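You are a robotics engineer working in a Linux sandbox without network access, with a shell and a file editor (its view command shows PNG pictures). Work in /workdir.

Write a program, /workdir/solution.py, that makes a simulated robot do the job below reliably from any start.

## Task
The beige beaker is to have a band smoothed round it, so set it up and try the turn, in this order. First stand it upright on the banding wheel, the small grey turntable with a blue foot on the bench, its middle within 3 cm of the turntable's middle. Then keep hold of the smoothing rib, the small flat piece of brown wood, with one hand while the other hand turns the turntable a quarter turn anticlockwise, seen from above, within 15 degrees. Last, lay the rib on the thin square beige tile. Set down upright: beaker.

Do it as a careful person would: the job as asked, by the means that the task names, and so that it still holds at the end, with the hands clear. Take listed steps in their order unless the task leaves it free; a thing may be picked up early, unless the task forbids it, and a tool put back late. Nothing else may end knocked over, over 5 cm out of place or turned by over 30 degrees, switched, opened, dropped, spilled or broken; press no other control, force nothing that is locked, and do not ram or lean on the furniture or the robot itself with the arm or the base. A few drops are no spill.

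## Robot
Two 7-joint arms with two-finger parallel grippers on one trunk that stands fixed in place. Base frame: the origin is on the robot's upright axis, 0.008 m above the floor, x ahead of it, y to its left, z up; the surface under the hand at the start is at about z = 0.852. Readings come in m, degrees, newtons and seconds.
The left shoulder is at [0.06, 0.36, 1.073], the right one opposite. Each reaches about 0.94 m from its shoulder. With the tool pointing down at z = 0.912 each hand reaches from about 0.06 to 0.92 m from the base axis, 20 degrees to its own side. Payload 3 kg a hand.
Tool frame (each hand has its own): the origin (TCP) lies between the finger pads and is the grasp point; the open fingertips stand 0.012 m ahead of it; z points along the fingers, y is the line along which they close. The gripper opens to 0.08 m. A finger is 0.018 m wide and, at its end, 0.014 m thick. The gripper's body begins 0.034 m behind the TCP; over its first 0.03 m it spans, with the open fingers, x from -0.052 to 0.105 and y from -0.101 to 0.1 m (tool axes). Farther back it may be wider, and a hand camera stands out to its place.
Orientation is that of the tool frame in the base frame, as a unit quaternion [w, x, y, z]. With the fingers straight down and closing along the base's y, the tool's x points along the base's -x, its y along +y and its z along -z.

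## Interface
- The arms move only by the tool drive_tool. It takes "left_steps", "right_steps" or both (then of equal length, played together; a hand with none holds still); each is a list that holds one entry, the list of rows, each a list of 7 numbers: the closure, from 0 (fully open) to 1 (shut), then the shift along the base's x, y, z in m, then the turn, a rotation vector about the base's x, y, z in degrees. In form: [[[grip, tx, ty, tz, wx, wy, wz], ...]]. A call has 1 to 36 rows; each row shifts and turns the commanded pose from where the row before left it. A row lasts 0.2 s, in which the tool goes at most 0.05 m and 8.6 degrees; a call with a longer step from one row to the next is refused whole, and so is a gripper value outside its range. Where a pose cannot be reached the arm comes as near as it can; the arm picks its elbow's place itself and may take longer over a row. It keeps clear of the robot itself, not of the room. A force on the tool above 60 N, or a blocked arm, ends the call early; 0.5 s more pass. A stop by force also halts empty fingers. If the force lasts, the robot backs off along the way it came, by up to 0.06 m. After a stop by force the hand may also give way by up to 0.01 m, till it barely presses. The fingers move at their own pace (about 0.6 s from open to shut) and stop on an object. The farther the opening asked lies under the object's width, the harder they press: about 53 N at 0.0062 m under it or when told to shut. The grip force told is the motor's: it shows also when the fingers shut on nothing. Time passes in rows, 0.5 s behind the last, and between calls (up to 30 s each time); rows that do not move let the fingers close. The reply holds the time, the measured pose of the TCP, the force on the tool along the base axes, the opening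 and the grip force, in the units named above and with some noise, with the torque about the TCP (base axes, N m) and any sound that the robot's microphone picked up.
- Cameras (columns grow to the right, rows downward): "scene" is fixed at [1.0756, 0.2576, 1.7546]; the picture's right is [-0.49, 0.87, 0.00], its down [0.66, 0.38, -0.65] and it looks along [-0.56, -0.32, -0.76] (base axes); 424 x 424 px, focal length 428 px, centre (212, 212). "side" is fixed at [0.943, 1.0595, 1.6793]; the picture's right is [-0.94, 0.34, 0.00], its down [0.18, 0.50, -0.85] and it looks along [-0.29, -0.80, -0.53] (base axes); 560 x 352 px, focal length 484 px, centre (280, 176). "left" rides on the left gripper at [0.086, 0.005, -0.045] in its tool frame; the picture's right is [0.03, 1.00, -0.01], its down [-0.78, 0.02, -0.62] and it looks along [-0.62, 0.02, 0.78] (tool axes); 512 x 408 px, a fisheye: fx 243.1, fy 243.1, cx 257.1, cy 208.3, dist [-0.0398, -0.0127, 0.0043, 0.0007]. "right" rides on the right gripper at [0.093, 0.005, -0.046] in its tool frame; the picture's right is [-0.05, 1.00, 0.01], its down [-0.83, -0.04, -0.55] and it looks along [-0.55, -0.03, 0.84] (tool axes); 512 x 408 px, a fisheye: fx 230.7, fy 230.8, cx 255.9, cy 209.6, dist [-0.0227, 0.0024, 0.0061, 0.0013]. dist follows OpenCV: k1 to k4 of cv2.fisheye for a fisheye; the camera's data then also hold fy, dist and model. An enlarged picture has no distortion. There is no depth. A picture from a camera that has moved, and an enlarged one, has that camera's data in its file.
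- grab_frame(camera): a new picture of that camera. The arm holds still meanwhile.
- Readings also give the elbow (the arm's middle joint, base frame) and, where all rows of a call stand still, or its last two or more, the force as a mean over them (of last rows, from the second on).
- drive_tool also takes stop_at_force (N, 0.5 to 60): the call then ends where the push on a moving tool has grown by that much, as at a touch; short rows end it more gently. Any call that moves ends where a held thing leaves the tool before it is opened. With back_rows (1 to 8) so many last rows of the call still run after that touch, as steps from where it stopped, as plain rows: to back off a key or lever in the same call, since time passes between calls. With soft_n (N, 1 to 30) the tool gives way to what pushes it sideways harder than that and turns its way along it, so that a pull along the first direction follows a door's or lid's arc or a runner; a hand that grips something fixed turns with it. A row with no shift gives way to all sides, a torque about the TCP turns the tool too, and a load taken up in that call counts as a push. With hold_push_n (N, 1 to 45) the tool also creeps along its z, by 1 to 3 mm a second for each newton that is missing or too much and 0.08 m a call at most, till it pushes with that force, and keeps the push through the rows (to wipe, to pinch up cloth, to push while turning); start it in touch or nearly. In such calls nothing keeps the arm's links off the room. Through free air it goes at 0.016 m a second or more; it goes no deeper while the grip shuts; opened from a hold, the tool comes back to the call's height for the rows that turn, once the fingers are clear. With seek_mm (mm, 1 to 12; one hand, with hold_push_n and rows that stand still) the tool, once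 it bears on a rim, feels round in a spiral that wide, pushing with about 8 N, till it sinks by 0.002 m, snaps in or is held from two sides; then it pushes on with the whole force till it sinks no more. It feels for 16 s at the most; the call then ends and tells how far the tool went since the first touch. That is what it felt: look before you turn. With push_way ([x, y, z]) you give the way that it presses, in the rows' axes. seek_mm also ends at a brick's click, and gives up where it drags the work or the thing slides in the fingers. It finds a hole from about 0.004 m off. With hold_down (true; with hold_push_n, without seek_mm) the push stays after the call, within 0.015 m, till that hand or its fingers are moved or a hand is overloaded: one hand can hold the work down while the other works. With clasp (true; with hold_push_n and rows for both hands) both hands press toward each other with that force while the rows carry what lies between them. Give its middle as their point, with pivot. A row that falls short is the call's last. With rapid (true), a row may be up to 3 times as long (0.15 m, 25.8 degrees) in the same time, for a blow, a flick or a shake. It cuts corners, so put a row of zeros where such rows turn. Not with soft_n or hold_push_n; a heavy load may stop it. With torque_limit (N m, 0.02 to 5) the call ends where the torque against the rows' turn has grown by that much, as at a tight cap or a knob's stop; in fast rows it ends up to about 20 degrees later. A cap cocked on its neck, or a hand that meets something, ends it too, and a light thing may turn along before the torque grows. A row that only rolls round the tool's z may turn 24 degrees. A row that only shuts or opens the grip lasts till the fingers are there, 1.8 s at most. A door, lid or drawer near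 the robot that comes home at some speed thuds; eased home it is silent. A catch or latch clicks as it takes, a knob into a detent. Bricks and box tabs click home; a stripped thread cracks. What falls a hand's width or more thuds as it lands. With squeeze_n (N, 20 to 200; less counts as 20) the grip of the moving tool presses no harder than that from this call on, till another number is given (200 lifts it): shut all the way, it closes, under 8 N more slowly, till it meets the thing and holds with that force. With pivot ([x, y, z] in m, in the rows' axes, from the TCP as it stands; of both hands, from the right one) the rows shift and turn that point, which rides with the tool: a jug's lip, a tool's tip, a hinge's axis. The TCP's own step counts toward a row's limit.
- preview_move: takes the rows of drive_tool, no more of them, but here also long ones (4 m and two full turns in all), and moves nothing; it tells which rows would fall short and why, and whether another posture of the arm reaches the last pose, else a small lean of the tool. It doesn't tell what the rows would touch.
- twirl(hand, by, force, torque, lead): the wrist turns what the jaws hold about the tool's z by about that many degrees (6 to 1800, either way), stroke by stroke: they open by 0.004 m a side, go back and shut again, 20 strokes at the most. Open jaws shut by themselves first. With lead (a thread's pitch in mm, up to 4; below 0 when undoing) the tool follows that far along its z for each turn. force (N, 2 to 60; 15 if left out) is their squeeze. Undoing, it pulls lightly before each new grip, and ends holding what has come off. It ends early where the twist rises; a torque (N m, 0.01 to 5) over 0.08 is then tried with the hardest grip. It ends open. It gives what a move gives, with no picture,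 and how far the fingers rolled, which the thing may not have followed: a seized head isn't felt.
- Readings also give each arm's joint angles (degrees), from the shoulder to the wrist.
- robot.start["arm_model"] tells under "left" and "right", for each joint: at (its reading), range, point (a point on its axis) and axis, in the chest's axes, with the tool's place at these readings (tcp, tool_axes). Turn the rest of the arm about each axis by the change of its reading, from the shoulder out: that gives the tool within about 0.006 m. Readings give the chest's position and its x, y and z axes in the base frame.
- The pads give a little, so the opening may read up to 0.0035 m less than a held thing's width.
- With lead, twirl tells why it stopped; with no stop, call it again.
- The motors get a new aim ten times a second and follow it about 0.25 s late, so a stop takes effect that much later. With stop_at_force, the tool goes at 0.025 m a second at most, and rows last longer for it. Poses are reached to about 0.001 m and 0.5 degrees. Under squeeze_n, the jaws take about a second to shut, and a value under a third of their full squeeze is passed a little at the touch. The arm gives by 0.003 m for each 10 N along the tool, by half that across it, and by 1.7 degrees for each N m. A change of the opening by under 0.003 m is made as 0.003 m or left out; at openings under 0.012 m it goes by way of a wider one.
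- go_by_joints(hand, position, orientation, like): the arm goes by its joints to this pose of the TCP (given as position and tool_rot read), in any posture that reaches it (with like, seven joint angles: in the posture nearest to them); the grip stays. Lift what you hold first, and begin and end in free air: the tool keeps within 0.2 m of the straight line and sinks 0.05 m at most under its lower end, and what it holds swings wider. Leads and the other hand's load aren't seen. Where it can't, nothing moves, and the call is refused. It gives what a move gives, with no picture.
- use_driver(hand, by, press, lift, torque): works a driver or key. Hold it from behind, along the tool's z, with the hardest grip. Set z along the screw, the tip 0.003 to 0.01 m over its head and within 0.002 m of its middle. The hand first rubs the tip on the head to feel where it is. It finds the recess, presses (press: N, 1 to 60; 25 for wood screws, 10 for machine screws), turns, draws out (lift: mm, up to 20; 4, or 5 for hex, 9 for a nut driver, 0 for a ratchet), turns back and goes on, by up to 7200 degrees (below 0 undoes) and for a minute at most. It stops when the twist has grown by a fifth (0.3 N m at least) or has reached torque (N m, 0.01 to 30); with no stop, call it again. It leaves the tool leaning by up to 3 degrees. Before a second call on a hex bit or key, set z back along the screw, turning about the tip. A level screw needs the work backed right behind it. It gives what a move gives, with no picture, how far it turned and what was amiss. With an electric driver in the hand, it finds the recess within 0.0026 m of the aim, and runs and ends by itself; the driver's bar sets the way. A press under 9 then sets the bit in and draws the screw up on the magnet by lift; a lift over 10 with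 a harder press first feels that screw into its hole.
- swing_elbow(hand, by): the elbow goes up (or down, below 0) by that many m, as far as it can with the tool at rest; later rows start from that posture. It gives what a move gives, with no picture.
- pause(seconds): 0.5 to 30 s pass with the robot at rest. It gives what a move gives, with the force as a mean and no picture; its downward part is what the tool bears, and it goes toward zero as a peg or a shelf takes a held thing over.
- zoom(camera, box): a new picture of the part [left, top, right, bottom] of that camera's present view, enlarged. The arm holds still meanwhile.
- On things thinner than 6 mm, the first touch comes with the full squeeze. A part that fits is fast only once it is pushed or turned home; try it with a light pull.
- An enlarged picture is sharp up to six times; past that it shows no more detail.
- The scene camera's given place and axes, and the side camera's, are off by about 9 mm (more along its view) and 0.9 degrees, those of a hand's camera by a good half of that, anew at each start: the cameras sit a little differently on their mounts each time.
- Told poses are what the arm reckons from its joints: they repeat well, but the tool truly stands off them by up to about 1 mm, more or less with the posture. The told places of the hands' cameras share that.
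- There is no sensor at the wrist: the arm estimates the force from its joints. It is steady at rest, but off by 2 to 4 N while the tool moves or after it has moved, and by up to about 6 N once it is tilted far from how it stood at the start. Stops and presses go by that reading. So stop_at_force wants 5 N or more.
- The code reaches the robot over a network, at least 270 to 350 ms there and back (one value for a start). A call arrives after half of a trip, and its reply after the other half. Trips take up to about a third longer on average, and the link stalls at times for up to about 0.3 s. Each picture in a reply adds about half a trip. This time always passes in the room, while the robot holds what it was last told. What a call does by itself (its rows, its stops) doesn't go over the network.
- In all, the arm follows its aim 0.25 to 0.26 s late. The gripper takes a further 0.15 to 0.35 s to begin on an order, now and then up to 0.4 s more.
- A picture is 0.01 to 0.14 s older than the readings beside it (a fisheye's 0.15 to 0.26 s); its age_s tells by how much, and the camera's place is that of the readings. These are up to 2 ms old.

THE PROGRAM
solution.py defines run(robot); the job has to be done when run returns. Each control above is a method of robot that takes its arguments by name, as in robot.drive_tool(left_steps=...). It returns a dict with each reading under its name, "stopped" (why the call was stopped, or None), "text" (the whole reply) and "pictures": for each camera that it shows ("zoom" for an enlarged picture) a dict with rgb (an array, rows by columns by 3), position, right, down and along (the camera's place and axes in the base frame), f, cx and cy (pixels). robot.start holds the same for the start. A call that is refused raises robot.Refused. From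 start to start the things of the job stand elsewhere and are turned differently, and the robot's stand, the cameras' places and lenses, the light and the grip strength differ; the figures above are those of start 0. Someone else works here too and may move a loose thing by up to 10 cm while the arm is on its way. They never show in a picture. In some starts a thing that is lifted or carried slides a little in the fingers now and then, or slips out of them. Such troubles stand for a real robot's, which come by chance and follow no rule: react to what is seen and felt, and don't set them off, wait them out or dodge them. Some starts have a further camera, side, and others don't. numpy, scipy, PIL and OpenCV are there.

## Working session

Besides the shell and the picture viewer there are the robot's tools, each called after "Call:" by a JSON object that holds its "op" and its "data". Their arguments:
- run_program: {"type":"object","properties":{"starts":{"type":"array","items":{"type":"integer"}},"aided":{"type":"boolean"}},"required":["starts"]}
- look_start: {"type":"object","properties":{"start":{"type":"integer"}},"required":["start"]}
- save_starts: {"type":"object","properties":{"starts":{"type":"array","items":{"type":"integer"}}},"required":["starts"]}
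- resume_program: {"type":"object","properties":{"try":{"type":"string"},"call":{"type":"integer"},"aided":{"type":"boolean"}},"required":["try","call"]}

Start 0 reads:
t: 0.0
left_position: [0.5582, 0.0931, 1.1486]
left_tool_rot: [0.0, 0.0, 1.0, 0.0]
left_ft_force: [0.0, 0.0, 0.0]
left_ft_torque: [0.0, 0.0, 0.0]
left_opening: 0.08
left_finger_force: 0.1
left_joint angles: [21.7, 0.6, 6.5, 106.3, -0.1, 73.1, 28.2]
left_elbow: [0.1359, 0.3199, 1.388]
right_position: [0.4582, -0.332, 1.2162]
right_tool_rot: [-0.001, 0.0, 1.0, 0.0]
right_ft_force: [0.0, 0.0, 0.0]
right_ft_torque: [0.0, 0.0, 0.0]
right_opening: 0.08
right_finger_force: 0.0
right_joint angles: [0.5, -28.8, 2.8, 126.0, 1.3, 82.9, 2.7]
right_elbow: [-0.02, -0.357, 1.39]
chest position: [0.0001, -0.0001, 1.0731]
chest axes: [[1.0, 0.0, 0.0], [0.0, 1.0, 0.0], [0.0, 0.0, 1.0]]
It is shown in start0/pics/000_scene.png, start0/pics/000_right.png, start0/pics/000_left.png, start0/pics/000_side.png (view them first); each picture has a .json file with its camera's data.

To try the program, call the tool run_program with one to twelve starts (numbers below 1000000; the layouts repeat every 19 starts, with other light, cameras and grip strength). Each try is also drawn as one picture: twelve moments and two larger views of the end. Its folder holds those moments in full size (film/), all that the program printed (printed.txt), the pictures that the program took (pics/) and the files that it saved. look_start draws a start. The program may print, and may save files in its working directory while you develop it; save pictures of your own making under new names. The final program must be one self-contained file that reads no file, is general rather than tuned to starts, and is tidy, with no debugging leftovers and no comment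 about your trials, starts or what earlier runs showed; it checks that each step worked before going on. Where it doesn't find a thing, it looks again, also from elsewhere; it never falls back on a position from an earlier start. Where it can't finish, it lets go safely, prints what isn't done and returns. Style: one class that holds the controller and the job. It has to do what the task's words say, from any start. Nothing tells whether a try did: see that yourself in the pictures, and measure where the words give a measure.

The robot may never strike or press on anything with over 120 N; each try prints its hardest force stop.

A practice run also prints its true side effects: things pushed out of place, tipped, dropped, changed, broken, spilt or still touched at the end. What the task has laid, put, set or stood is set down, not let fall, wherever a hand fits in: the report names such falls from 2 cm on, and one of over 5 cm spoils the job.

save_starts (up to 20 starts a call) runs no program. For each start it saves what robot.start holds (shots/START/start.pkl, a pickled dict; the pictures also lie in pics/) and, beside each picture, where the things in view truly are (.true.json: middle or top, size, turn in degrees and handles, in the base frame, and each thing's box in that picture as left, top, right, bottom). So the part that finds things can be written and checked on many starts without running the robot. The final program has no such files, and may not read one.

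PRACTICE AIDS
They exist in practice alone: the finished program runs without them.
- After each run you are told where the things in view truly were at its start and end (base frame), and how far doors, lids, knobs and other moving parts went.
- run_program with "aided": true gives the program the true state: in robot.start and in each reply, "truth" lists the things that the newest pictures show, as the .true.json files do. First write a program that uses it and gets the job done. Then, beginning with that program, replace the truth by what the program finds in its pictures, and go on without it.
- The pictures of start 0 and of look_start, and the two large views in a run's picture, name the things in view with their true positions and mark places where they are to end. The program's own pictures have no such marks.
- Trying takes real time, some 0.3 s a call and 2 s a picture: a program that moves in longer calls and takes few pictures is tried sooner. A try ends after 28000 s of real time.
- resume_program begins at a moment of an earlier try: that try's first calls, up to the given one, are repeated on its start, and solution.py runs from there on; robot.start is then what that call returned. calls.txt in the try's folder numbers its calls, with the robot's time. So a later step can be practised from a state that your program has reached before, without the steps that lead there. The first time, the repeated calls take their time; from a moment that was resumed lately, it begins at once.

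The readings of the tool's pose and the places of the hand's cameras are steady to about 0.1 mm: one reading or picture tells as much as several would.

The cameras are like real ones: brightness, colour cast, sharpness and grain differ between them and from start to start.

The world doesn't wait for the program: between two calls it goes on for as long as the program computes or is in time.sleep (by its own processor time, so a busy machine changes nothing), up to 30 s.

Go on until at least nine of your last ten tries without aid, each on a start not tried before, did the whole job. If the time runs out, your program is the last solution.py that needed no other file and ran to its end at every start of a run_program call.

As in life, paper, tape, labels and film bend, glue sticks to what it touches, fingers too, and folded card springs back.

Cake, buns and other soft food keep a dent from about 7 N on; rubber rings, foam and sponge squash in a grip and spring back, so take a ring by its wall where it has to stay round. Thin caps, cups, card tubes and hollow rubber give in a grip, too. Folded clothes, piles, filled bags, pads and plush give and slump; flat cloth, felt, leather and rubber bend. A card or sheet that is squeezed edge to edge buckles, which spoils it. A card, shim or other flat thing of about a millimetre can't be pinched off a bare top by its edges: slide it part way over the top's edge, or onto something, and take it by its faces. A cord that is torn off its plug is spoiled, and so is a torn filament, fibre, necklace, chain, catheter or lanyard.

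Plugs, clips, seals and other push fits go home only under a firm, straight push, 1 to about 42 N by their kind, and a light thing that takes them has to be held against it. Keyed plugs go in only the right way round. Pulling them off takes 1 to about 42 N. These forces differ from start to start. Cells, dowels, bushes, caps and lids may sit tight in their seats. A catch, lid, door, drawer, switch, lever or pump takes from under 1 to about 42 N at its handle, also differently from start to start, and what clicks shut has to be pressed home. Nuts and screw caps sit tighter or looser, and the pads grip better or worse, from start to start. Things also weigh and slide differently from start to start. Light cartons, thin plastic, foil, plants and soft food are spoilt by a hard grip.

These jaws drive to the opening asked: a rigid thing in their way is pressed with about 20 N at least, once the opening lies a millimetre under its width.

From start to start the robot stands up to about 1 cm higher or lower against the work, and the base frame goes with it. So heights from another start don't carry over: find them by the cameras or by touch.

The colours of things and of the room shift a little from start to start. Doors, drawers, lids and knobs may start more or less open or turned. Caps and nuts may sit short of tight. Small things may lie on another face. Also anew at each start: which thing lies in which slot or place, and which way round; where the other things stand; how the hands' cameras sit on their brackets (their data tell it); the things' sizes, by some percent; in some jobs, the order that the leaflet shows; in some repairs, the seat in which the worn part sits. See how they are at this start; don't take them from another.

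```bash
cd /workdir; ls -laR . | head -50; for f in start0/pics/*.json; do echo $f; cat $f; echo; done; nproc; python3 -c "import cv2, scipy, numpy; print(cv2.__version__, scipy.__version__, numpy.__version__)"
```

```text
.:
total 16
drwxr-xr-x  4 agent agent 4096 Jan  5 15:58 .
drwxr-xr-x 22 root  root  4096 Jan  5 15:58 ..
drwxr-xr-x  2 agent agent 4096 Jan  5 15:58 pics
drwxr-xr-x  3 agent agent 4096 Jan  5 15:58 start0

./pics:
total 8
drwxr-xr-x 2 agent agent 4096 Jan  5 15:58 .
drwxr-xr-x 4 agent agent 4096 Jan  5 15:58 ..

./start0:
total 12
drwxr-xr-x 3 agent agent 4096 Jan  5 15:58 .
drwxr-xr-x 4 agent agent 4096 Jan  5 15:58 ..
drwxr-xr-x 2 agent agent 4096 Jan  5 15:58 pics

./start0/pics:
total 1140
drwxr-xr-x 2 agent agent   4096 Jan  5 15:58 .
drwxr-xr-x 3 agent agent   4096 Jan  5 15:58 ..
-rw-r--r-- 1 agent agent    272 Jan  1  1970 000_left.json
-rw-r--r-- 1 agent agent 279047 Jan  1  1970 000_left.png
-rw-r--r-- 1 agent agent    276 Jan  1  1970 000_right.json
-rw-r--r-- 1 agent agent 302273 Jan  1  1970 000_right.png
-rw-r--r-- 1 agent agent    198 Jan  1  1970 000_scene.json
-rw-r--r-- 1 agent agent 266753 Jan  1  1970 000_scene.png
-rw-r--r-- 1 agent agent    197 Jan  1  1970 000_side.json
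-rw-r--r-- 1 agent agent 286079 Jan  1  1970 000_side.png
start0/pics/000_left.json
{"position": [0.472, 0.0986, 1.1935], "right": [-0.032, 0.9995, 0.007], "down": [0.7825, 0.0207, 0.6223], "along": [0.6219, 0.0254, -0.7828], "f": 243.1, "cx": 257.1, "cy": 208.3, "fy": 243.1, "dist": [-0.0398, -0.0127, 0.0043, 0.0007], "model": "fisheye", "age_s": 0.171}
start0/pics/000_right.json
{"position": [0.3639, -0.3279, 1.2625], "right": [0.0538, 0.9985, -0.0042], "down": [0.8348, -0.0427, 0.5488], "along": [0.5479, -0.0329, -0.836], "f": 230.7, "cx": 255.9, "cy": 209.6, "fy": 230.8, "dist": [-0.0227, 0.0024, 0.0061, 0.0013], "model": "fisheye", "age_s": 0.183}
start0/pics/000_scene.json
{"position": [1.0756, 0.2576, 1.7546], "right": [-0.4946, 0.8691, 0.0], "down": [0.6623, 0.3769, -0.6475], "along": [-0.5628, -0.3202, -0.7621], "f": 428.2, "cx": 212.0, "cy": 212.0, "age_s": 0.088}
start0/pics/000_side.json
{"position": [0.943, 1.0595, 1.6793], "right": [-0.9388, 0.3446, 0.0], "down": [0.1827, 0.4977, -0.8479], "along": [-0.2922, -0.7959, -0.5302], "f": 483.6, "cx": 280.0, "cy": 176.0, "age_s": 0.063}
2
4.12.0 1.16.1 2.3.5
```

View /workdir/start0/pics/000_scene.png

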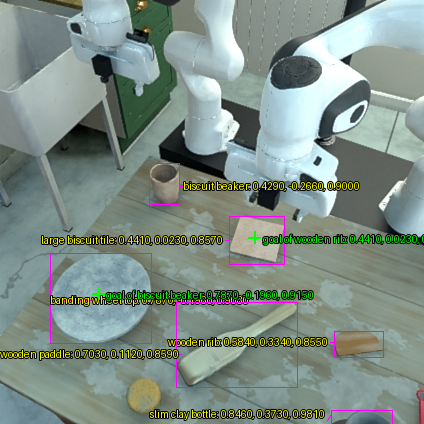

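View /workdir/start0/pics/000_right.png

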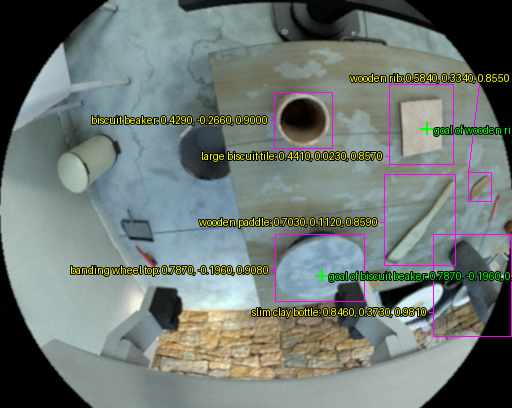

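View /workdir/start0/pics/000_left.png

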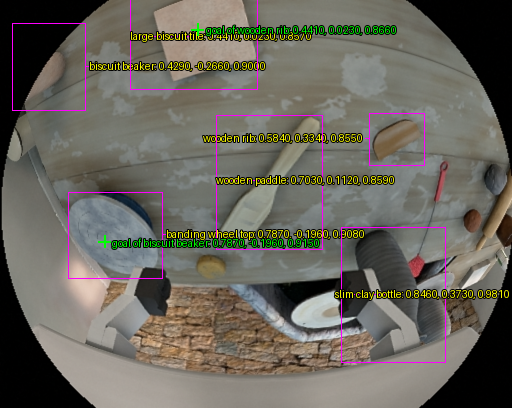

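View /workdir/start0/pics/000_side.png

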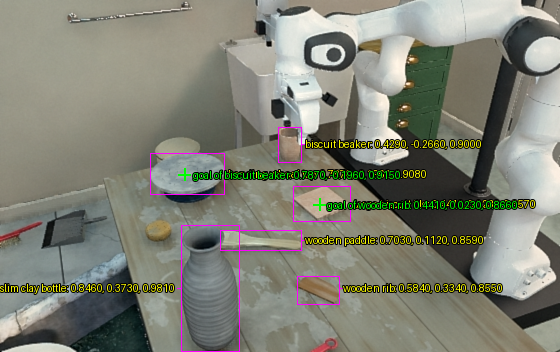

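Call:
{"op": "save_starts", "data": {"starts": [0,1,2,3,4,5,6,7,8,9,10,11,12,13,14,15,16,17,18,19]}}

```text
shots/0: start.pkl, pics/000_scene.true.json, pics/000_right.true.json, pics/000_left.true.json, pics/000_side.true.json
shots/1: start.pkl, pics/000_scene.true.json, pics/000_right.true.json, pics/000_left.true.json, pics/000_side.true.json
shots/2: start.pkl, pics/000_scene.true.json, pics/000_right.true.json, pics/000_left.true.json, pics/000_side.true.json
shots/3: start.pkl, pics/000_scene.true.json, pics/000_right.true.json, pics/000_left.true.json, pics/000_side.true.json
shots/4: start.pkl, pics/000_scene.true.json, pics/000_right.true.json, pics/000_left.true.json, pics/000_side.true.json
shots/5: start.pkl, pics/000_scene.true.json, pics/000_right.true.json, pics/000_left.true.json, pics/000_side.true.json
shots/6: start.pkl, pics/000_scene.true.json, pics/000_right.true.json, pics/000_left.true.json, pics/000_side.true.json
shots/7: start.pkl, pics/000_scene.true.json, pics/000_right.true.json, pics/000_left.true.json, pics/000_side.true.json
shots/8: start.pkl, pics/000_scene.true.json, pics/000_right.true.json, pics/000_left.true.json, pics/000_side.true.json
shots/9: start.pkl, pics/000_scene.true.json, pics/000_right.true.json, pics/000_left.true.json, pics/000_side.true.json
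shots/10: start.pkl, pics/000_scene.true.json, pics/000_right.true.json, pics/000_left.true.json, pics/000_side.true.json
shots/11: start.pkl, pics/000_scene.true.json, pics/000_right.true.json, pics/000_left.true.json, pics/000_side.true.json
shots/12: start.pkl, pics/000_scene.true.json, pics/000_right.true.json, pics/000_left.true.json, pics/000_side.true.json
shots/13: start.pkl, pics/000_scene.true.json, pics/000_right.true.json, pics/000_left.true.json, pics/000_side.true.json
shots/14: start.pkl, pics/000_scene.true.json, pics/000_right.true.json, pics/000_left.true.json, pics/000_side.true.json
shots/15: start.pkl, pics/000_scene.true.json, pics/000_right.true.json, pics/000_left.true.json, pics/000_side.true.json
shots/16: start.pkl, pics/000_scene.true.json, pics/000_right.true.json, pics/000_left.true.json, pics/000_side.true.json
shots/17: start.pkl, pics/000_scene.true.json, pics/000_right.true.json, pics/000_left.true.json, pics/000_side.true.json
shots/18: start.pkl, pics/000_scene.true.json, pics/000_right.true.json, pics/000_left.true.json, pics/000_side.true.json
shots/19: start.pkl, pics/000_scene.true.json, pics/000_right.true.json, pics/000_left.true.json, pics/000_side.true.json
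```

```bash
cd /workdir; ls shots/0/pics; cat shots/0/pics/000_scene.true.json; echo; cat shots/0/pics/000_side.true.json; python3 -c "
import pickle
d=pickle.load(open('shots/0/start.pkl','rb'))
for k,v in d.items():
    if k=='pictures':
        for c,p in v.items(): print(c,{a:(b if a!='rgb' else b.shape) for a,b in p.items()})
    else: print(k,repr(v))
"
```

```text
000_left.json
000_left.png
000_left.true.json
000_right.json
000_right.png
000_right.true.json
000_scene.json
000_scene.png
000_scene.true.json
000_side.json
000_side.png
000_side.true.json
{"time_s": 0.0, "things": [{"name": "biscuit beaker", "centre": [0.429, -0.266, 0.9], "size": [0.078, 0.078, 0.095], "yaw": 168.0, "tilt": 0, "foot_top_z": [0.852, 0.947], "box": [149, 163, 179, 204]}, {"name": "banding wheel", "top": [0.787, -0.196, 0.915], "size": [0.15, 0.15], "yaw": -73.0}, {"name": "wooden rib", "centre": [0.584, 0.334, 0.855], "size": [0.1, 0.05, 0.006], "yaw": 127.0, "tilt": 0, "foot_top_z": [0.852, 0.858], "box": [334, 331, 383, 357]}, {"name": "banding wheel top", "centre": [0.787, -0.196, 0.908], "handles": [[0.681, -0.227, 0.909]], "moves": "turns", "axis": [0.0, 0.0, 1.0], "pivot": [0.787, -0.196, 0.901], "now": -0.0, "shut_open": [0.0, 360.0], "box": [50, 253, 151, 343]}, {"name": "large biscuit tile", "centre": [0.441, 0.023, 0.857], "size": [0.12, 0.12, 0.011], "yaw": 103.0, "tilt": 0, "foot_top_z": [0.852, 0.863], "box": [229, 216, 284, 264]}, {"name": "wooden paddle", "centre": [0.703, 0.112, 0.859], "size": [0.299, 0.061, 0.015], "yaw": -28.0, "tilt": 0, "foot_top_z": [0.852, 0.867], "box": [176, 302, 297, 387]}, {"name": "slim clay bottle", "centre": [0.846, 0.373, 0.981], "corners": [[0.9, 0.364, 0.957], [0.856, 0.427, 0.957], [0.792, 0.383, 0.957], [0.836, 0.319, 0.957]], "top_z":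 1.115, "box": [331, 410, 392, 424]}]}
{"time_s": 0.0, "things": [{"name": "biscuit beaker", "centre": [0.429, -0.266, 0.9], "size": [0.078, 0.078, 0.095], "yaw": 168.0, "tilt": 0, "foot_top_z": [0.852, 0.947], "box": [278, 127, 301, 162]}, {"name": "banding wheel", "top": [0.787, -0.196, 0.915], "size": [0.15, 0.15], "yaw": -73.0}, {"name": "wooden rib", "centre": [0.584, 0.334, 0.855], "size": [0.1, 0.05, 0.006], "yaw": 127.0, "tilt": 0, "foot_top_z": [0.852, 0.858], "box": [297, 276, 339, 304]}, {"name": "banding wheel top", "centre": [0.787, -0.196, 0.908], "handles": [[0.681, -0.227, 0.909]], "moves": "turns", "axis": [0.0, 0.0, 1.0], "pivot": [0.787, -0.196, 0.901], "now": -0.0, "shut_open": [0.0, 360.0], "box": [150, 153, 224, 194]}, {"name": "large biscuit tile", "centre": [0.441, 0.023, 0.857], "size": [0.12, 0.12, 0.011], "yaw": 103.0, "tilt": 0, "foot_top_z": [0.852, 0.863], "box": [293, 186, 350, 221]}, {"name": "wooden paddle", "centre": [0.703, 0.112, 0.859], "size": [0.299, 0.061, 0.015], "yaw": -28.0, "tilt": 0, "foot_top_z": [0.852, 0.867], "box": [220, 230, 301, 250]}, {"name": "slim clay bottle", "centre": [0.846, 0.373, 0.981], "corners": [[0.9, 0.364, 0.957], [0.856, 0.427, 0.957], [0.792, 0.383, 0.957], [0.836, 0.319, 0.957]], "top_z": 1.115, "box": [181, 225, 239, 351]}]}stopped None
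text 't: 0.0\nleft_position: [0.5582, 0.0931, 1.1486]\nleft_tool_rot: [0.0, 0.0, 1.0, 0.0]\nleft_ft_force: [0.0, 0.0, 0.0]\nleft_ft_torque: [0.0, 0.0, 0.0]\nleft_opening: 0.08\nleft_finger_force: 0.1\nleft_joint angles: [21.7, 0.6, 6.5, 106.3, -0.1, 73.1, 28.2]\nleft_elbow: [0.1359, 0.3199, 1.388]\nright_position: [0.4582, -0.332, 1.2162]\nright_tool_rot: [-0.001, 0.0, 1.0, 0.0]\nright_ft_force: [0.0, 0.0, 0.0]\nright_ft_torque: [0.0, 0.0, 0.0]\nright_opening: 0.08\nright_finger_force: 0.0\nright_joint angles: [0.5, -28.8, 2.8, 126.0, 1.3, 82.9, 2.7]\nright_elbow: [-0.02, -0.357, 1.39]\nchest position: [0.0001, -0.0001, 1.0731]\nchest axes: [[1.0, 0.0, 0.0], [0.0, 1.0, 0.0], [0.0, 0.0, 1.0]]'
t 0.0
left_position [0.5582, 0.0931, 1.1486]
left_tool_rot [0.0, 0.0, 1.0, 0.0]
left_ft_force [0.0, 0.0, 0.0]
left_ft_torque [0.0, 0.0, 0.0]
left_opening 0.08
left_finger_force 0.1
left_joint angles [21.7, 0.6, 6.5, 106.3, -0.1, 73.1, 28.2]
left_elbow [0.1359, 0.3199, 1.388]
right_position [0.4582, -0.332, 1.2162]
right_tool_rot [-0.001, 0.0, 1.0, 0.0]
right_ft_force [0.0, 0.0, 0.0]
right_ft_torque [0.0, 0.0, 0.0]
right_opening 0.08
right_finger_force 0.0
right_joint angles [0.5, -28.8, 2.8, 126.0, 1.3, 82.9, 2.7]
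right_elbow [-0.02, -0.357, 1.39]
chest position [0.0001, -0.0001, 1.0731]
chest axes [[1.0, 0.0, 0.0], [0.0, 1.0, 0.0], [0.0, 0.0, 1.0]]
scene {'position': array([1.0756, 0.2576, 1.7546]), 'right': array([-0.4946,  0.8691,  0.    ]), 'down': array([ 0.6623,  0.3769, -0.6475]), 'along': array([-0.5628, -0.3202, -0.7621]), 'f': 428.2, 'cx': 212.0, 'cy': 212.0, 'age_s': 0.088, 'rgb': (424, 424, 3)}
right {'position': array([ 0.3639, -0.3279,  1.2625]), 'right': array([ 0.0538,  0.9985, -0.0042]), 'down': array([ 0.8348, -0.0427,  0.5488]), 'along': array([ 0.5479, -0.0329, -0.836 ]), 'f': 230.7, 'cx': 255.9, 'cy': 209.6, 'fy': 230.8, 'dist': array([-0.0227,  0.0024,  0.0061,  0.0013]), 'model': 'fisheye', 'age_s': 0.183, 'rgb': (408, 512, 3)}
left {'position': array([0.472 , 0.0986, 1.1935]), 'right': array([-0.032 ,  0.9995,  0.007 ]), 'down': array([0.7825, 0.0207, 0.6223]), 'along': array([ 0.6219,  0.0254, -0.7828]), 'f': 243.1, 'cx': 257.1, 'cy': 208.3, 'fy': 243.1, 'dist': array([-0.0398, -0.0127,  0.0043,  0.0007]), 'model': 'fisheye', 'age_s': 0.171, 'rgb': (408, 512, 3)}
side {'position': array([0.943 , 1.0595, 1.6793]), 'right': array([-0.9388,  0.3446,  0.    ]), 'down': array([ 0.1827,  0.4977, -0.8479]), 'along': array([-0.2922, -0.7959, -0.5302]), 'f': 483.6, 'cx': 280.0, 'cy': 176.0, 'age_s': 0.063, 'rgb': (352, 560, 3)}
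arm_model {'left': {'at': [21.68, 0.58, 6.51, 106.3, -0.06, 73.1, 28.23], 'range': [[-164.0, 164.0], [-99.0, 99.0], [-164.0, 164.0], [6.0, 174.0], [-164.0, 164.0], [-33.0, 179.0], [-209.0, 119.0]], 'point': [[0.06, 0.36, 0.0], [0.06, 0.36, 0.0], [0.063, 0.3588, 0.316], [0.1357, 0.3198, 0.3152], [0.4807, 0.1349, 0.2826], [0.4807, 0.1349, 0.2826], [0.5582, 0.0933, 0.1756]], 'axis': [[0.0, 0.0, -1.0], [0.3694, 0.9293, 0.0], [-0.0094, 0.0038, -0.9999], [0.4724, 0.8814, -0.0012], [-0.8433, 0.4523, 0.2904], [0.4727, 0.8812, -0.0002], [-0.0003, 0.0003, 1.0]], 'slides': [False, False, False, False, False, False, False], 'tcp': [0.5583, 0.0932, 0.0756], 'tool_axes': [[-1.0, -0.0004, -0.0003], [-0.0004, 1.0, -0.0003], [0.0003, -0.0003, -1.0]]}, 'right': {'at': [0.48, -28.8, 2.76, 125.96, 1.3, 82.94, 2.69], 'range': [[-164.0, 164.0], [-99.0, 99.0], [-164.0, 164.0], [6.0, 174.0], [-164.0, 164.0], [-33.0, 179.0], [-209.0, 119.0]], 'point': [[0.06, -0.36, 0.0], [0.06, -0.36, 0.0], [-0.0922, -0.3613, 0.2769], [-0.02, -0.3567, 0.3166], [0.3707, -0.3362, 0.3504], [0.3707, -0.3362, 0.3504], [0.4584, -0.3321, 0.2432]], 'axis': [[0.0, 0.0, 1.0], [-0.0083, 1.0, 0.0], [-0.4817, -0.004, 0.8763], [-0.0505, 0.9985, -0.0232], [0.991, 0.0472, -0.1252], [-0.0476, 0.9989, -0.0007], [-0.0023, -0.0008, -1.0]], 'slides': [False, False, False, False, False, False, False], 'tcp': [0.4582, -0.3321, 0.1432], 'tool_axes': [[-1.0, -0.0007, 0.0023], [-0.0007, 1.0, -0.0008], [-0.0023, -0.0008, -1.0]]}}
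```

```bash
cd /workdir; python3 -c "
import pickle,json,glob
for s in range(20):
    d=pickle.load(open(f'shots/{s}/start.pkl','rb'))
    T={}
    for f in glob.glob(f'shots/{s}/pics/*.true.json'):
        for t in json.load(open(f))['things']: T[t['name']]=t
    print('---',s,list(d['pictures']),d['left_position'],d['right_position'],d['left_tool_rot'],d['right_tool_rot'], d['pictures']['scene']['position'])
    for n,t in sorted(T.items()):
        print('  ',n,{k:v for k,v in t.items() if k not in('name','box','corners','moves','axis','shut_open','pivot')})
"
python3 -c "
from PIL import Image
import pickle
for cam in ['scene','left','right','side']:
  for part in range(2):
    ims=[]
    for s in range(part*10,part*10+10):
        d=pickle.load(open(f'/workdir/shots/{s}/start.pkl','rb'))
        if cam in d['pictures']: ims.append(Image.fromarray(d['pictures'][cam]['rgb']))
    w,h=ims[0].size
    M=Image.new('RGB',(w*4,h*3))
    for i,im in enumerate(ims): M.paste(im,((i%4)*w,(i//4)*h))
    M.save(f'/workdir/pics/m_{cam}_{part}.png')
"
```

```text
--- 0 ['scene', 'right', 'left', 'side'] [0.5582, 0.0931, 1.1486] [0.4582, -0.332, 1.2162] [0.0, 0.0, 1.0, 0.0] [-0.001, 0.0, 1.0, 0.0] [1.0756 0.2576 1.7546]
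   banding wheel {'top': [0.787, -0.196, 0.915], 'size': [0.15, 0.15], 'yaw': -73.0}
   banding wheel top {'centre': [0.787, -0.196, 0.908], 'handles': [[0.681, -0.227, 0.909]], 'now': -0.0}
   biscuit beaker {'centre': [0.429, -0.266, 0.9], 'size': [0.078, 0.078, 0.095], 'yaw': 168.0, 'tilt': 0, 'foot_top_z': [0.852, 0.947]}
   large biscuit tile {'centre': [0.441, 0.023, 0.857], 'size': [0.12, 0.12, 0.011], 'yaw': 103.0, 'tilt': 0, 'foot_top_z': [0.852, 0.863]}
   slim clay bottle {'centre': [0.846, 0.373, 0.981], 'top_z': 1.115}
   wooden paddle {'centre': [0.703, 0.112, 0.859], 'size': [0.299, 0.061, 0.015], 'yaw': -28.0, 'tilt': 0, 'foot_top_z': [0.852, 0.867]}
   wooden rib {'centre': [0.584, 0.334, 0.855], 'size': [0.1, 0.05, 0.006], 'yaw': 127.0, 'tilt': 0, 'foot_top_z': [0.852, 0.858]}
--- 1 ['scene', 'right', 'left', 'side'] [0.5701, 0.1968, 1.1908] [0.5415, -0.2609, 1.1805] [0.0, 0.0, 1.0, 0.0] [0.0, 0.001, 1.0, 0.001] [1.236  0.2343 1.6251]
   banding wheel {'centre': [0.777, -0.201, 0.882], 'size': [0.16, 0.16, 0.042], 'yaw': -82.0, 'tilt': 0, 'foot_top_z': [0.861, 0.903]}
   banding wheel top {'centre': [0.777, -0.201, 0.917], 'handles': [[0.668, -0.217, 0.919]], 'now': -0.0}
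   biscuit beaker {'centre': [0.354, 0.004, 0.909], 'size': [0.078, 0.078, 0.095], 'yaw': -31.0, 'tilt': 0, 'foot_top_z': [0.861, 0.957]}
   large biscuit tile {'centre': [0.593, -0.077, 0.867], 'size': [0.12, 0.12, 0.011], 'yaw': -93.0, 'tilt': 0, 'foot_top_z': [0.861, 0.872]}
   slim clay bottle {'centre': [0.872, 0.371, 0.991], 'top_z': 1.124}
   wooden paddle {'centre': [0.702, 0.151, 0.869], 'size': [0.336, 0.065, 0.016], 'yaw': -37.0, 'tilt': 0, 'foot_top_z': [0.861, 0.877]}
   wooden rib {'centre': [0.541, 0.346, 0.864], 'size': [0.1, 0.05, 0.006], 'yaw': -149.0, 'tilt': 0, 'foot_top_z': [0.861, 0.867]}
--- 2 ['scene', 'right', 'left', 'side'] [0.5433, 0.3369, 1.1387] [0.5987, -0.2023, 1.1654] [0.0, 0.0, 1.0, 0.0] [0.0, -0.001, 1.0, 0.0] [1.5006 0.1696 1.8044]
   banding wheel {'centre': [0.783, -0.083, 0.879], 'size': [0.16, 0.16, 0.042], 'yaw': -95.0, 'tilt': 0, 'foot_top_z': [0.858, 0.9]}
   banding wheel top {'centre': [0.783, -0.083, 0.914], 'handles': [[0.673, -0.073, 0.915]], 'now': -0.0}
   biscuit beaker {'centre': [0.337, 0.193, 0.906], 'size': [0.078, 0.078, 0.095], 'yaw': -135.0, 'tilt': 0, 'foot_top_z': [0.858, 0.953]}
   large biscuit tile {'centre': [0.509, -0.069, 0.863], 'size': [0.12, 0.12, 0.011], 'yaw': 113.0, 'tilt': 0, 'foot_top_z': [0.858, 0.869]}
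   slim clay bottle {'centre': [0.826, 0.479, 0.987], 'top_z': 1.121}
   wooden paddle {'centre': [0.676, 0.236, 0.866], 'size': [0.298, 0.061, 0.016], 'yaw': 16.0, 'tilt': 0, 'foot_top_z': [0.858, 0.874]}
   wooden rib {'centre': [0.406, 0.328, 0.861], 'size': [0.1, 0.05, 0.006], 'yaw': -15.0, 'tilt': 0, 'foot_top_z': [0.858, 0.864]}
--- 3 ['scene', 'right', 'left', 'side'] [0.5319, 0.1237, 1.1551] [0.586, -0.3598, 1.1779] [-0.001, 0.0, 1.0, 0.0] [0.0, 0.002, 1.0, 0.0] [1.3973 0.0545 1.9249]
   banding wheel {'centre': [0.73, -0.235, 0.874], 'size': [0.16, 0.16, 0.042], 'yaw': -84.0, 'tilt': 0, 'foot_top_z': [0.853, 0.895]}
   banding wheel top {'centre': [0.73, -0.235, 0.908], 'handles': [[0.621, -0.246, 0.91]], 'now': -0.0}
   biscuit beaker {'centre': [0.297, -0.252, 0.9], 'size': [0.078, 0.078, 0.095], 'yaw': -131.0, 'tilt': 0, 'foot_top_z': [0.853, 0.948]}
   large biscuit tile {'centre': [0.54, -0.123, 0.858], 'size': [0.12, 0.12, 0.011], 'yaw': -21.0, 'tilt': 0, 'foot_top_z': [0.853, 0.864]}
   slim clay bottle {'centre': [0.835, 0.331, 0.982], 'top_z': 1.115}
   wooden paddle {'centre': [0.765, 0.102, 0.861], 'size': [0.322, 0.062, 0.017], 'yaw': 29.0, 'tilt': 0, 'foot_top_z': [0.852, 0.87]}
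   wooden rib {'centre': [0.525, 0.331, 0.856], 'size': [0.1, 0.05, 0.006], 'yaw': -116.0, 'tilt': 0, 'foot_top_z': [0.853, 0.859]}
--- 4 ['scene', 'right', 'left', 'side'] [0.5933, 0.2047, 1.19] [0.4814, -0.3228, 1.203] [-0.001, 0.0, 1.0, 0.0] [0.0, 0.0, 1.0, 0.001] [1.0259 0.0375 1.7224]
   banding wheel {'top': [0.757, -0.139, 0.933], 'size': [0.15, 0.15], 'yaw': -79.0}
   banding wheel top {'centre': [0.757, -0.139, 0.925], 'handles': [[0.649, -0.159, 0.927]], 'now': -0.0}
   biscuit beaker {'centre': [0.325, -0.029, 0.918], 'size': [0.078, 0.078, 0.095], 'yaw': 0.0, 'tilt': 0, 'foot_top_z': [0.87, 0.965]}
   large biscuit tile {'centre': [0.72, 0.035, 0.875], 'size': [0.12, 0.12, 0.011], 'yaw': 171.0, 'tilt': 0, 'foot_top_z': [0.87, 0.881]}
   slim clay bottle {'centre': [0.839, 0.419, 0.999], 'top_z': 1.133}
   wooden paddle {'centre': [0.751, 0.226, 0.878], 'size': [0.303, 0.057, 0.016], 'yaw': 24.0, 'tilt': 0, 'foot_top_z': [0.87, 0.886]}
   wooden rib {'centre': [0.554, -0.005, 0.873], 'size': [0.1, 0.05, 0.006], 'yaw': -157.0, 'tilt': 0, 'foot_top_z': [0.87, 0.876]}
--- 5 ['scene', 'right', 'left', 'side'] [0.6106, 0.2064, 1.1757] [0.4512, -0.2556, 1.2295] [0.001, 0.001, 1.0, 0.0] [0.0, 0.002, 1.0, 0.002] [ 1.7397 -0.2464  2.2056]
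   banding wheel {'top': [0.785, -0.228, 0.929], 'size': [0.15, 0.15], 'yaw': -100.0}
   banding wheel top {'centre': [0.785, -0.228, 0.921], 'handles': [[0.677, -0.21, 0.923]], 'now': -0.0}
   biscuit beaker {'centre': [0.354, -0.108, 0.913], 'size': [0.078, 0.078, 0.095], 'yaw': -173.0, 'tilt': 0, 'foot_top_z': [0.865, 0.961]}
   large biscuit tile {'centre': [0.62, -0.163, 0.871], 'size': [0.12, 0.12, 0.011], 'yaw': -5.0, 'tilt': 0, 'foot_top_z': [0.865, 0.876]}
   slim clay bottle {'centre': [0.886, 0.331, 0.995], 'top_z': 1.128}
   wooden paddle {'centre': [0.807, 0.102, 0.873], 'size': [0.297, 0.067, 0.015], 'yaw': 19.0, 'tilt': 0, 'foot_top_z': [0.865, 0.881]}
   wooden rib {'centre': [0.359, 0.335, 0.868], 'size': [0.1, 0.05, 0.006], 'yaw': -159.0, 'tilt': 0, 'foot_top_z': [0.865, 0.871]}
--- 6 ['scene', 'right', 'left', 'side'] [0.4839, 0.0335, 1.1722] [0.4677, -0.3191, 1.2353] [0.0, 0.0, 1.0, -0.001] [0.0, 0.0, 1.0, 0.0] [0.9639 0.298  1.8232]
   banding wheel {'centre': [0.719, -0.306, 0.885], 'size': [0.16, 0.16, 0.042], 'yaw': -74.0, 'tilt': 0, 'foot_top_z': [0.864, 0.906]}
   banding wheel top {'centre': [0.719, -0.306, 0.92], 'handles': [[0.614, -0.336, 0.922]], 'now': -0.0}
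   biscuit beaker {'centre': [0.425, 0.021, 0.912], 'size': [0.078, 0.078, 0.095], 'yaw': 31.0, 'tilt': 0, 'foot_top_z': [0.864, 0.96]}
   large biscuit tile {'centre': [0.618, -0.136, 0.87], 'size': [0.12, 0.12, 0.011], 'yaw': 166.0, 'tilt': 0, 'foot_top_z': [0.864, 0.875]}
   wooden paddle {'centre': [0.726, 0.042, 0.872], 'size': [0.3, 0.062, 0.016], 'yaw': -14.0, 'tilt': 0, 'foot_top_z': [0.864, 0.88]}
   wooden rib {'centre': [0.529, 0.312, 0.867], 'size': [0.1, 0.05, 0.006], 'yaw': -160.0, 'tilt': 0, 'foot_top_z': [0.864, 0.87]}
--- 7 ['scene', 'right', 'left', 'side'] [0.564, 0.2759, 1.1305] [0.6426, -0.2612, 1.1983] [0.0, 0.001, 1.0, 0.0] [-0.001, 0.0, 1.0, 0.0] [ 1.077  -0.1957  1.692 ]
   banding wheel {'centre': [0.794, -0.105, 0.873], 'size': [0.16, 0.16, 0.042], 'yaw': -80.0, 'tilt': 0, 'foot_top_z': [0.852, 0.894]}
   banding wheel top {'centre': [0.794, -0.105, 0.908], 'handles': [[0.686, -0.123, 0.909]], 'now': -0.0}
   biscuit beaker {'centre': [0.366, 0.125, 0.9], 'size': [0.078, 0.078, 0.095], 'yaw': -8.0, 'tilt': 0, 'foot_top_z': [0.852, 0.948]}
   large biscuit tile {'centre': [0.726, 0.092, 0.858], 'size': [0.12, 0.12, 0.011], 'yaw': 83.0, 'tilt': 0, 'foot_top_z': [0.852, 0.863]}
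   wooden paddle {'centre': [0.802, 0.228, 0.86], 'size': [0.335, 0.063, 0.015], 'yaw': -16.0, 'tilt': 0, 'foot_top_z': [0.852, 0.867]}
   wooden rib {'centre': [0.511, 0.145, 0.855], 'size': [0.1, 0.05, 0.006], 'yaw': -130.0, 'tilt': 0, 'foot_top_z': [0.852, 0.858]}
--- 8 ['scene', 'right', 'left', 'side'] [0.5222, 0.1914, 1.1995] [0.5773, -0.3471, 1.2183] [0.0, -0.001, 1.0, 0.001] [0.0, 0.0, 1.0, 0.0] [1.1594 0.082  1.7319]
   banding wheel {'top': [0.812, -0.159, 0.928], 'size': [0.15, 0.15], 'yaw': -83.0}
   banding wheel top {'centre': [0.812, -0.159, 0.921], 'handles': [[0.703, -0.173, 0.922]], 'now': -0.0}
   biscuit beaker {'centre': [0.447, -0.173, 0.913], 'size': [0.078, 0.078, 0.095], 'yaw': 147.0, 'tilt': 0, 'foot_top_z': [0.865, 0.961]}
   large biscuit tile {'centre': [0.464, 0.082, 0.871], 'size': [0.12, 0.12, 0.011], 'yaw': 9.0, 'tilt': 0, 'foot_top_z': [0.865, 0.876]}
   wooden paddle {'centre': [0.724, 0.152, 0.873], 'size': [0.303, 0.063, 0.016], 'yaw': 22.0, 'tilt': 0, 'foot_top_z': [0.865, 0.881]}
   wooden rib {'centre': [0.516, 0.427, 0.868], 'size': [0.1, 0.05, 0.006], 'yaw': -26.0, 'tilt': 0, 'foot_top_z': [0.865, 0.871]}
--- 9 ['scene', 'right', 'left', 'side'] [0.5165, 0.221, 1.1777] [0.5054, -0.1717, 1.1655] [0.0, 0.0, 1.0, 0.0] [0.0, 0.0, 1.0, 0.0] [ 0.9292 -0.4588  1.6609]
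   banding wheel {'centre': [0.74, -0.143, 0.879], 'size': [0.16, 0.16, 0.042], 'yaw': -79.0, 'tilt': 0, 'foot_top_z': [0.858, 0.9]}
   banding wheel top {'centre': [0.74, -0.143, 0.914], 'handles': [[0.632, -0.163, 0.916]], 'now': -0.0}
   biscuit beaker {'centre': [0.323, 0.171, 0.906], 'size': [0.078, 0.078, 0.095], 'yaw': 132.0, 'tilt': 0, 'foot_top_z': [0.858, 0.954]}
   large biscuit tile {'centre': [0.529, 0.0, 0.864], 'size': [0.12, 0.12, 0.011], 'yaw': 112.0, 'tilt': 0, 'foot_top_z': [0.858, 0.869]}
   slim clay bottle {'centre': [0.844, 0.417, 0.988], 'top_z': 1.121}
   wooden paddle {'centre': [0.727, 0.15, 0.866], 'size': [0.335, 0.062, 0.016], 'yaw': -73.0, 'tilt': 0, 'foot_top_z': [0.858, 0.874]}
   wooden rib {'centre': [0.561, 0.376, 0.861], 'size': [0.1, 0.05, 0.006], 'yaw': -175.0, 'tilt': 0, 'foot_top_z': [0.858, 0.864]}
--- 10 ['scene', 'right', 'left', 'side'] [0.5052, 0.2277, 1.2282] [0.5257, -0.2867, 1.1562] [0.0, 0.0, 1.0, 0.0] [0.0, 0.0, 1.0, 0.0] [ 1.169  -0.2617  2.1114]
   banding wheel {'centre': [0.765, -0.137, 0.878], 'size': [0.16, 0.16, 0.042], 'yaw': -76.0, 'tilt': 0, 'foot_top_z': [0.857, 0.899]}
   banding wheel top {'centre': [0.765, -0.137, 0.912], 'handles': [[0.658, -0.164, 0.914]], 'now': -0.0}
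   biscuit beaker {'centre': [0.339, 0.117, 0.904], 'size': [0.078, 0.078, 0.095], 'yaw': -75.0, 'tilt': 0, 'foot_top_z': [0.857, 0.952]}
   large biscuit tile {'centre': [0.558, -0.132, 0.862], 'size': [0.12, 0.12, 0.011], 'yaw': -39.0, 'tilt': 0, 'foot_top_z': [0.857, 0.868]}
   wooden paddle {'centre': [0.69, 0.238, 0.865], 'size': [0.346, 0.06, 0.017], 'yaw': 21.0, 'tilt': 0, 'foot_top_z': [0.857, 0.874]}
   wooden rib {'centre': [0.646, 0.472, 0.86], 'size': [0.1, 0.05, 0.006], 'yaw': -56.0, 'tilt': 0, 'foot_top_z': [0.857, 0.863]}
--- 11 ['scene', 'right', 'left', 'side'] [0.5456, 0.1161, 1.1529] [0.4686, -0.3103, 1.1414] [0.0, 0.0, 1.0, 0.0] [0.0, 0.0, 1.0, 0.0] [0.9112 0.5406 1.764 ]
   banding wheel {'top': [0.823, -0.209, 0.92], 'size': [0.15, 0.15], 'yaw': -81.0}
   banding wheel top {'centre': [0.823, -0.209, 0.912], 'handles': [[0.715, -0.227, 0.914]], 'now': -0.0}
   biscuit beaker {'centre': [0.397, 0.125, 0.905], 'size': [0.078, 0.078, 0.095], 'yaw': -129.0, 'tilt': 0, 'foot_top_z': [0.857, 0.952]}
   large biscuit tile {'centre': [0.629, -0.174, 0.862], 'size': [0.12, 0.12, 0.011], 'yaw': -79.0, 'tilt': 0, 'foot_top_z': [0.857, 0.868]}
   wooden paddle {'centre': [0.717, 0.153, 0.864], 'size': [0.296, 0.065, 0.015], 'yaw': 41.0, 'tilt': 0, 'foot_top_z': [0.857, 0.872]}
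   wooden rib {'centre': [0.643, 0.343, 0.86], 'size': [0.1, 0.05, 0.006], 'yaw': 89.0, 'tilt': 0, 'foot_top_z': [0.857, 0.863]}
--- 12 ['scene', 'right', 'left', 'side'] [0.5601, 0.0532, 1.2113] [0.4575, -0.2876, 1.1992] [0.0, 0.0, 1.0, 0.0] [0.0, 0.0, 1.0, 0.0] [1.1253 0.5893 1.4868]
   banding wheel {'top': [0.822, -0.275, 0.923], 'size': [0.15, 0.15], 'yaw': -94.0}
   banding wheel top {'centre': [0.822, -0.275, 0.915], 'handles': [[0.712, -0.267, 0.917]], 'now': -0.0}
   biscuit beaker {'centre': [0.52, -0.102, 0.907], 'size': [0.078, 0.078, 0.095], 'yaw': 3.0, 'tilt': 0, 'foot_top_z': [0.86, 0.955]}
   large biscuit tile {'centre': [0.655, -0.178, 0.865], 'size': [0.12, 0.12, 0.011], 'yaw': 93.0, 'tilt': 0, 'foot_top_z': [0.86, 0.871]}
   wooden paddle {'centre': [0.781, 0.081, 0.867], 'size': [0.313, 0.058, 0.015], 'yaw': -77.0, 'tilt': 0, 'foot_top_z': [0.859, 0.875]}
   wooden rib {'centre': [0.497, 0.265, 0.863], 'size': [0.1, 0.05, 0.006], 'yaw': -110.0, 'tilt': 0, 'foot_top_z': [0.86, 0.866]}
--- 13 ['scene', 'right', 'left', 'side'] [0.6162, 0.2029, 1.1786] [0.5766, -0.2607, 1.1237] [0.0, 0.001, 1.0, 0.0] [0.0, 0.0, 1.0, 0.0] [ 0.8893 -0.5652  1.7021]
   banding wheel {'centre': [0.786, -0.241, 0.88], 'size': [0.16, 0.16, 0.042], 'yaw': -99.0, 'tilt': 0, 'foot_top_z': [0.859, 0.901]}
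   banding wheel top {'centre': [0.786, -0.241, 0.915], 'handles': [[0.677, -0.224, 0.916]], 'now': -0.0}
   biscuit beaker {'centre': [0.386, 0.133, 0.907], 'size': [0.078, 0.078, 0.095], 'yaw': -65.0, 'tilt': 0, 'foot_top_z': [0.859, 0.955]}
   large biscuit tile {'centre': [0.8, -0.079, 0.865], 'size': [0.12, 0.12, 0.011], 'yaw': 169.0, 'tilt': 0, 'foot_top_z': [0.859, 0.87]}
   slim clay bottle {'centre': [0.885, 0.322, 0.989], 'top_z': 1.122}
   wooden paddle {'centre': [0.727, 0.136, 0.867], 'size': [0.343, 0.061, 0.016], 'yaw': 9.0, 'tilt': 0, 'foot_top_z': [0.859, 0.875]}
   wooden rib {'centre': [0.52, 0.209, 0.862], 'size': [0.1, 0.05, 0.006], 'yaw': -121.0, 'tilt': 0, 'foot_top_z': [0.859, 0.865]}
--- 14 ['scene', 'right', 'left', 'side'] [0.4847, -0.0231, 1.22] [0.4286, -0.4809, 1.1762] [0.0, 0.0, 1.0, 0.0] [0.0, 0.0, 1.0, 0.001] [0.7474 0.6242 1.4766]
   banding wheel {'top': [0.743, -0.318, 0.923], 'size': [0.15, 0.15], 'yaw': -88.0}
   banding wheel top {'centre': [0.743, -0.318, 0.915], 'handles': [[0.633, -0.322, 0.917]], 'now': -0.0}
   biscuit beaker {'centre': [0.338, -0.217, 0.907], 'size': [0.078, 0.078, 0.095], 'yaw': -109.0, 'tilt': 0, 'foot_top_z': [0.859, 0.955]}
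   large biscuit tile {'centre': [0.534, -0.257, 0.865], 'size': [0.12, 0.12, 0.011], 'yaw': -108.0, 'tilt': 0, 'foot_top_z': [0.859, 0.87]}
   wooden rib {'centre': [0.387, 0.197, 0.862], 'size': [0.1, 0.05, 0.006], 'yaw': 21.0, 'tilt': 0, 'foot_top_z': [0.859, 0.865]}
--- 15 ['scene', 'right', 'left', 'side'] [0.3326, 0.0453, 1.1663] [0.5145, -0.2969, 1.1495] [0.0, 0.001, 1.0, 0.0] [0.0, 0.0, 1.0, 0.0] [0.8677 0.6385 1.4812]
   banding wheel {'centre': [0.72, -0.185, 0.881], 'size': [0.16, 0.16, 0.042], 'yaw': -80.0, 'tilt': 0, 'foot_top_z': [0.86, 0.902]}
   banding wheel top {'centre': [0.72, -0.185, 0.916], 'handles': [[0.611, -0.204, 0.917]], 'now': -0.0}
   biscuit beaker {'centre': [0.283, -0.111, 0.908], 'size': [0.078, 0.078, 0.095], 'yaw': -33.0, 'tilt': 0, 'foot_top_z': [0.86, 0.956]}
   large biscuit tile {'centre': [0.585, -0.029, 0.866], 'size': [0.12, 0.12, 0.011], 'yaw': -91.0, 'tilt': 0, 'foot_top_z': [0.86, 0.871]}
   tile drawer {'centre': [0.43, 0.018, 0.729], 'handles': [[0.221, 0.036, 0.74]], 'now': 0.0}
   wooden rib {'centre': [0.464, 0.178, 0.863], 'size': [0.1, 0.05, 0.006], 'yaw': -151.0, 'tilt': 0, 'foot_top_z': [0.86, 0.866]}
--- 16 ['scene', 'right', 'left', 'side'] [0.5814, 0.1732, 1.2341] [0.4785, -0.2361, 1.2242] [0.0, 0.001, 1.0, 0.0] [0.0, 0.0, 1.0, 0.0] [ 1.6688 -0.0438  1.6735]
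   banding wheel {'top': [0.816, -0.173, 0.924], 'size': [0.15, 0.15], 'yaw': -86.0}
   banding wheel top {'centre': [0.816, -0.173, 0.916], 'handles': [[0.706, -0.182, 0.918]], 'now': -0.0}
   biscuit beaker {'centre': [0.634, -0.196, 0.908], 'size': [0.078, 0.078, 0.095], 'yaw': 31.0, 'tilt': 0, 'foot_top_z': [0.86, 0.956]}
   large biscuit tile {'centre': [0.52, 0.008, 0.866], 'size': [0.12, 0.12, 0.011], 'yaw': 94.0, 'tilt': 0, 'foot_top_z': [0.86, 0.871]}
   wooden paddle {'centre': [0.806, 0.126, 0.868], 'size': [0.299, 0.064, 0.015], 'yaw': -70.0, 'tilt': 0, 'foot_top_z': [0.86, 0.875]}
   wooden rib {'centre': [0.484, 0.363, 0.863], 'size': [0.1, 0.05, 0.006], 'yaw': 58.0, 'tilt': 0, 'foot_top_z': [0.86, 0.866]}
--- 17 ['scene', 'right', 'left', 'side'] [0.4847, 0.018, 1.1859] [0.5614, -0.3907, 1.1856] [0.0, 0.001, 1.0, 0.001] [0.0, 0.0, 1.0, 0.0] [ 1.1549 -0.0402  1.7494]
   banding wheel {'centre': [0.818, -0.28, 0.88], 'size': [0.16, 0.16, 0.042], 'yaw': -79.0, 'tilt': 0, 'foot_top_z': [0.859, 0.901]}
   banding wheel top {'centre': [0.818, -0.28, 0.915], 'handles': [[0.71, -0.302, 0.917]], 'now': -0.0}
   biscuit beaker {'centre': [0.467, -0.261, 0.907], 'size': [0.078, 0.078, 0.095], 'yaw': -76.0, 'tilt': 0, 'foot_top_z': [0.859, 0.955]}
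   large biscuit tile {'centre': [0.548, -0.036, 0.865], 'size': [0.12, 0.12, 0.011], 'yaw': -42.0, 'tilt': 0, 'foot_top_z': [0.859, 0.87]}
   wooden rib {'centre': [0.429, 0.224, 0.862], 'size': [0.1, 0.05, 0.006], 'yaw': -21.0, 'tilt': 0, 'foot_top_z': [0.859, 0.865]}
--- 18 ['scene', 'right', 'left', 'side'] [0.6279, 0.163, 1.2066] [0.6233, -0.2884, 1.2279] [0.0, 0.0, 1.0, 0.0] [0.0, 0.0, 1.0, 0.0] [ 1.1759 -0.0585  1.5568]
   banding wheel {'centre': [0.73, -0.145, 0.883], 'size': [0.16, 0.16, 0.042], 'yaw': -96.0, 'tilt': 0, 'foot_top_z': [0.862, 0.904]}
   banding wheel top {'centre': [0.73, -0.145, 0.917], 'handles': [[0.621, -0.132, 0.919]], 'now': -0.0}
   biscuit beaker {'centre': [0.518, -0.114, 0.909], 'size': [0.078, 0.078, 0.095], 'yaw': -9.0, 'tilt': 0, 'foot_top_z': [0.862, 0.957]}
   large biscuit tile {'centre': [0.469, 0.041, 0.867], 'size': [0.12, 0.12, 0.011], 'yaw': 168.0, 'tilt': 0, 'foot_top_z': [0.862, 0.873]}
   round throwing sponge {'centre': [0.867, 0.057, 0.876], 'top_z': 0.89}
   slim clay bottle {'centre': [0.837, 0.434, 0.991], 'top_z': 1.125}
   wooden paddle {'centre': [0.647, 0.205, 0.869], 'size': [0.301, 0.063, 0.015], 'yaw': -30.0, 'tilt': 0, 'foot_top_z': [0.862, 0.877]}
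   wooden rib {'centre': [0.345, 0.18, 0.865], 'size': [0.1, 0.05, 0.006], 'yaw': -139.0, 'tilt': 0, 'foot_top_z': [0.862, 0.868]}
--- 19 ['scene', 'right', 'left', 'side'] [0.5316, 0.1, 1.2154] [0.5404, -0.3303, 1.1641] [-0.001, 0.0, 1.0, 0.0] [0.0, 0.0, 1.0, 0.0] [1.1016 0.4692 1.6169]
   banding wheel {'centre': [0.787, -0.196, 0.873], 'size': [0.16, 0.16, 0.042], 'yaw': -73.0, 'tilt': 0, 'foot_top_z': [0.852, 0.894]}
   banding wheel top {'centre': [0.787, -0.196, 0.908], 'handles': [[0.681, -0.227, 0.909]], 'now': -0.0}
   biscuit beaker {'centre': [0.429, -0.266, 0.9], 'size': [0.078, 0.078, 0.095], 'yaw': 168.0, 'tilt': 0, 'foot_top_z': [0.852, 0.947]}
   large biscuit tile {'centre': [0.441, 0.023, 0.857], 'size': [0.12, 0.12, 0.011], 'yaw': 103.0, 'tilt': 0, 'foot_top_z': [0.852, 0.863]}
   wooden paddle {'centre': [0.703, 0.112, 0.859], 'size': [0.299, 0.061, 0.015], 'yaw': -28.0, 'tilt': 0, 'foot_top_z': [0.852, 0.867]}
   wooden rib {'centre': [0.584, 0.334, 0.855], 'size': [0.1, 0.05, 0.006], 'yaw': 127.0, 'tilt': 0, 'foot_top_z': [0.852, 0.858]}
```

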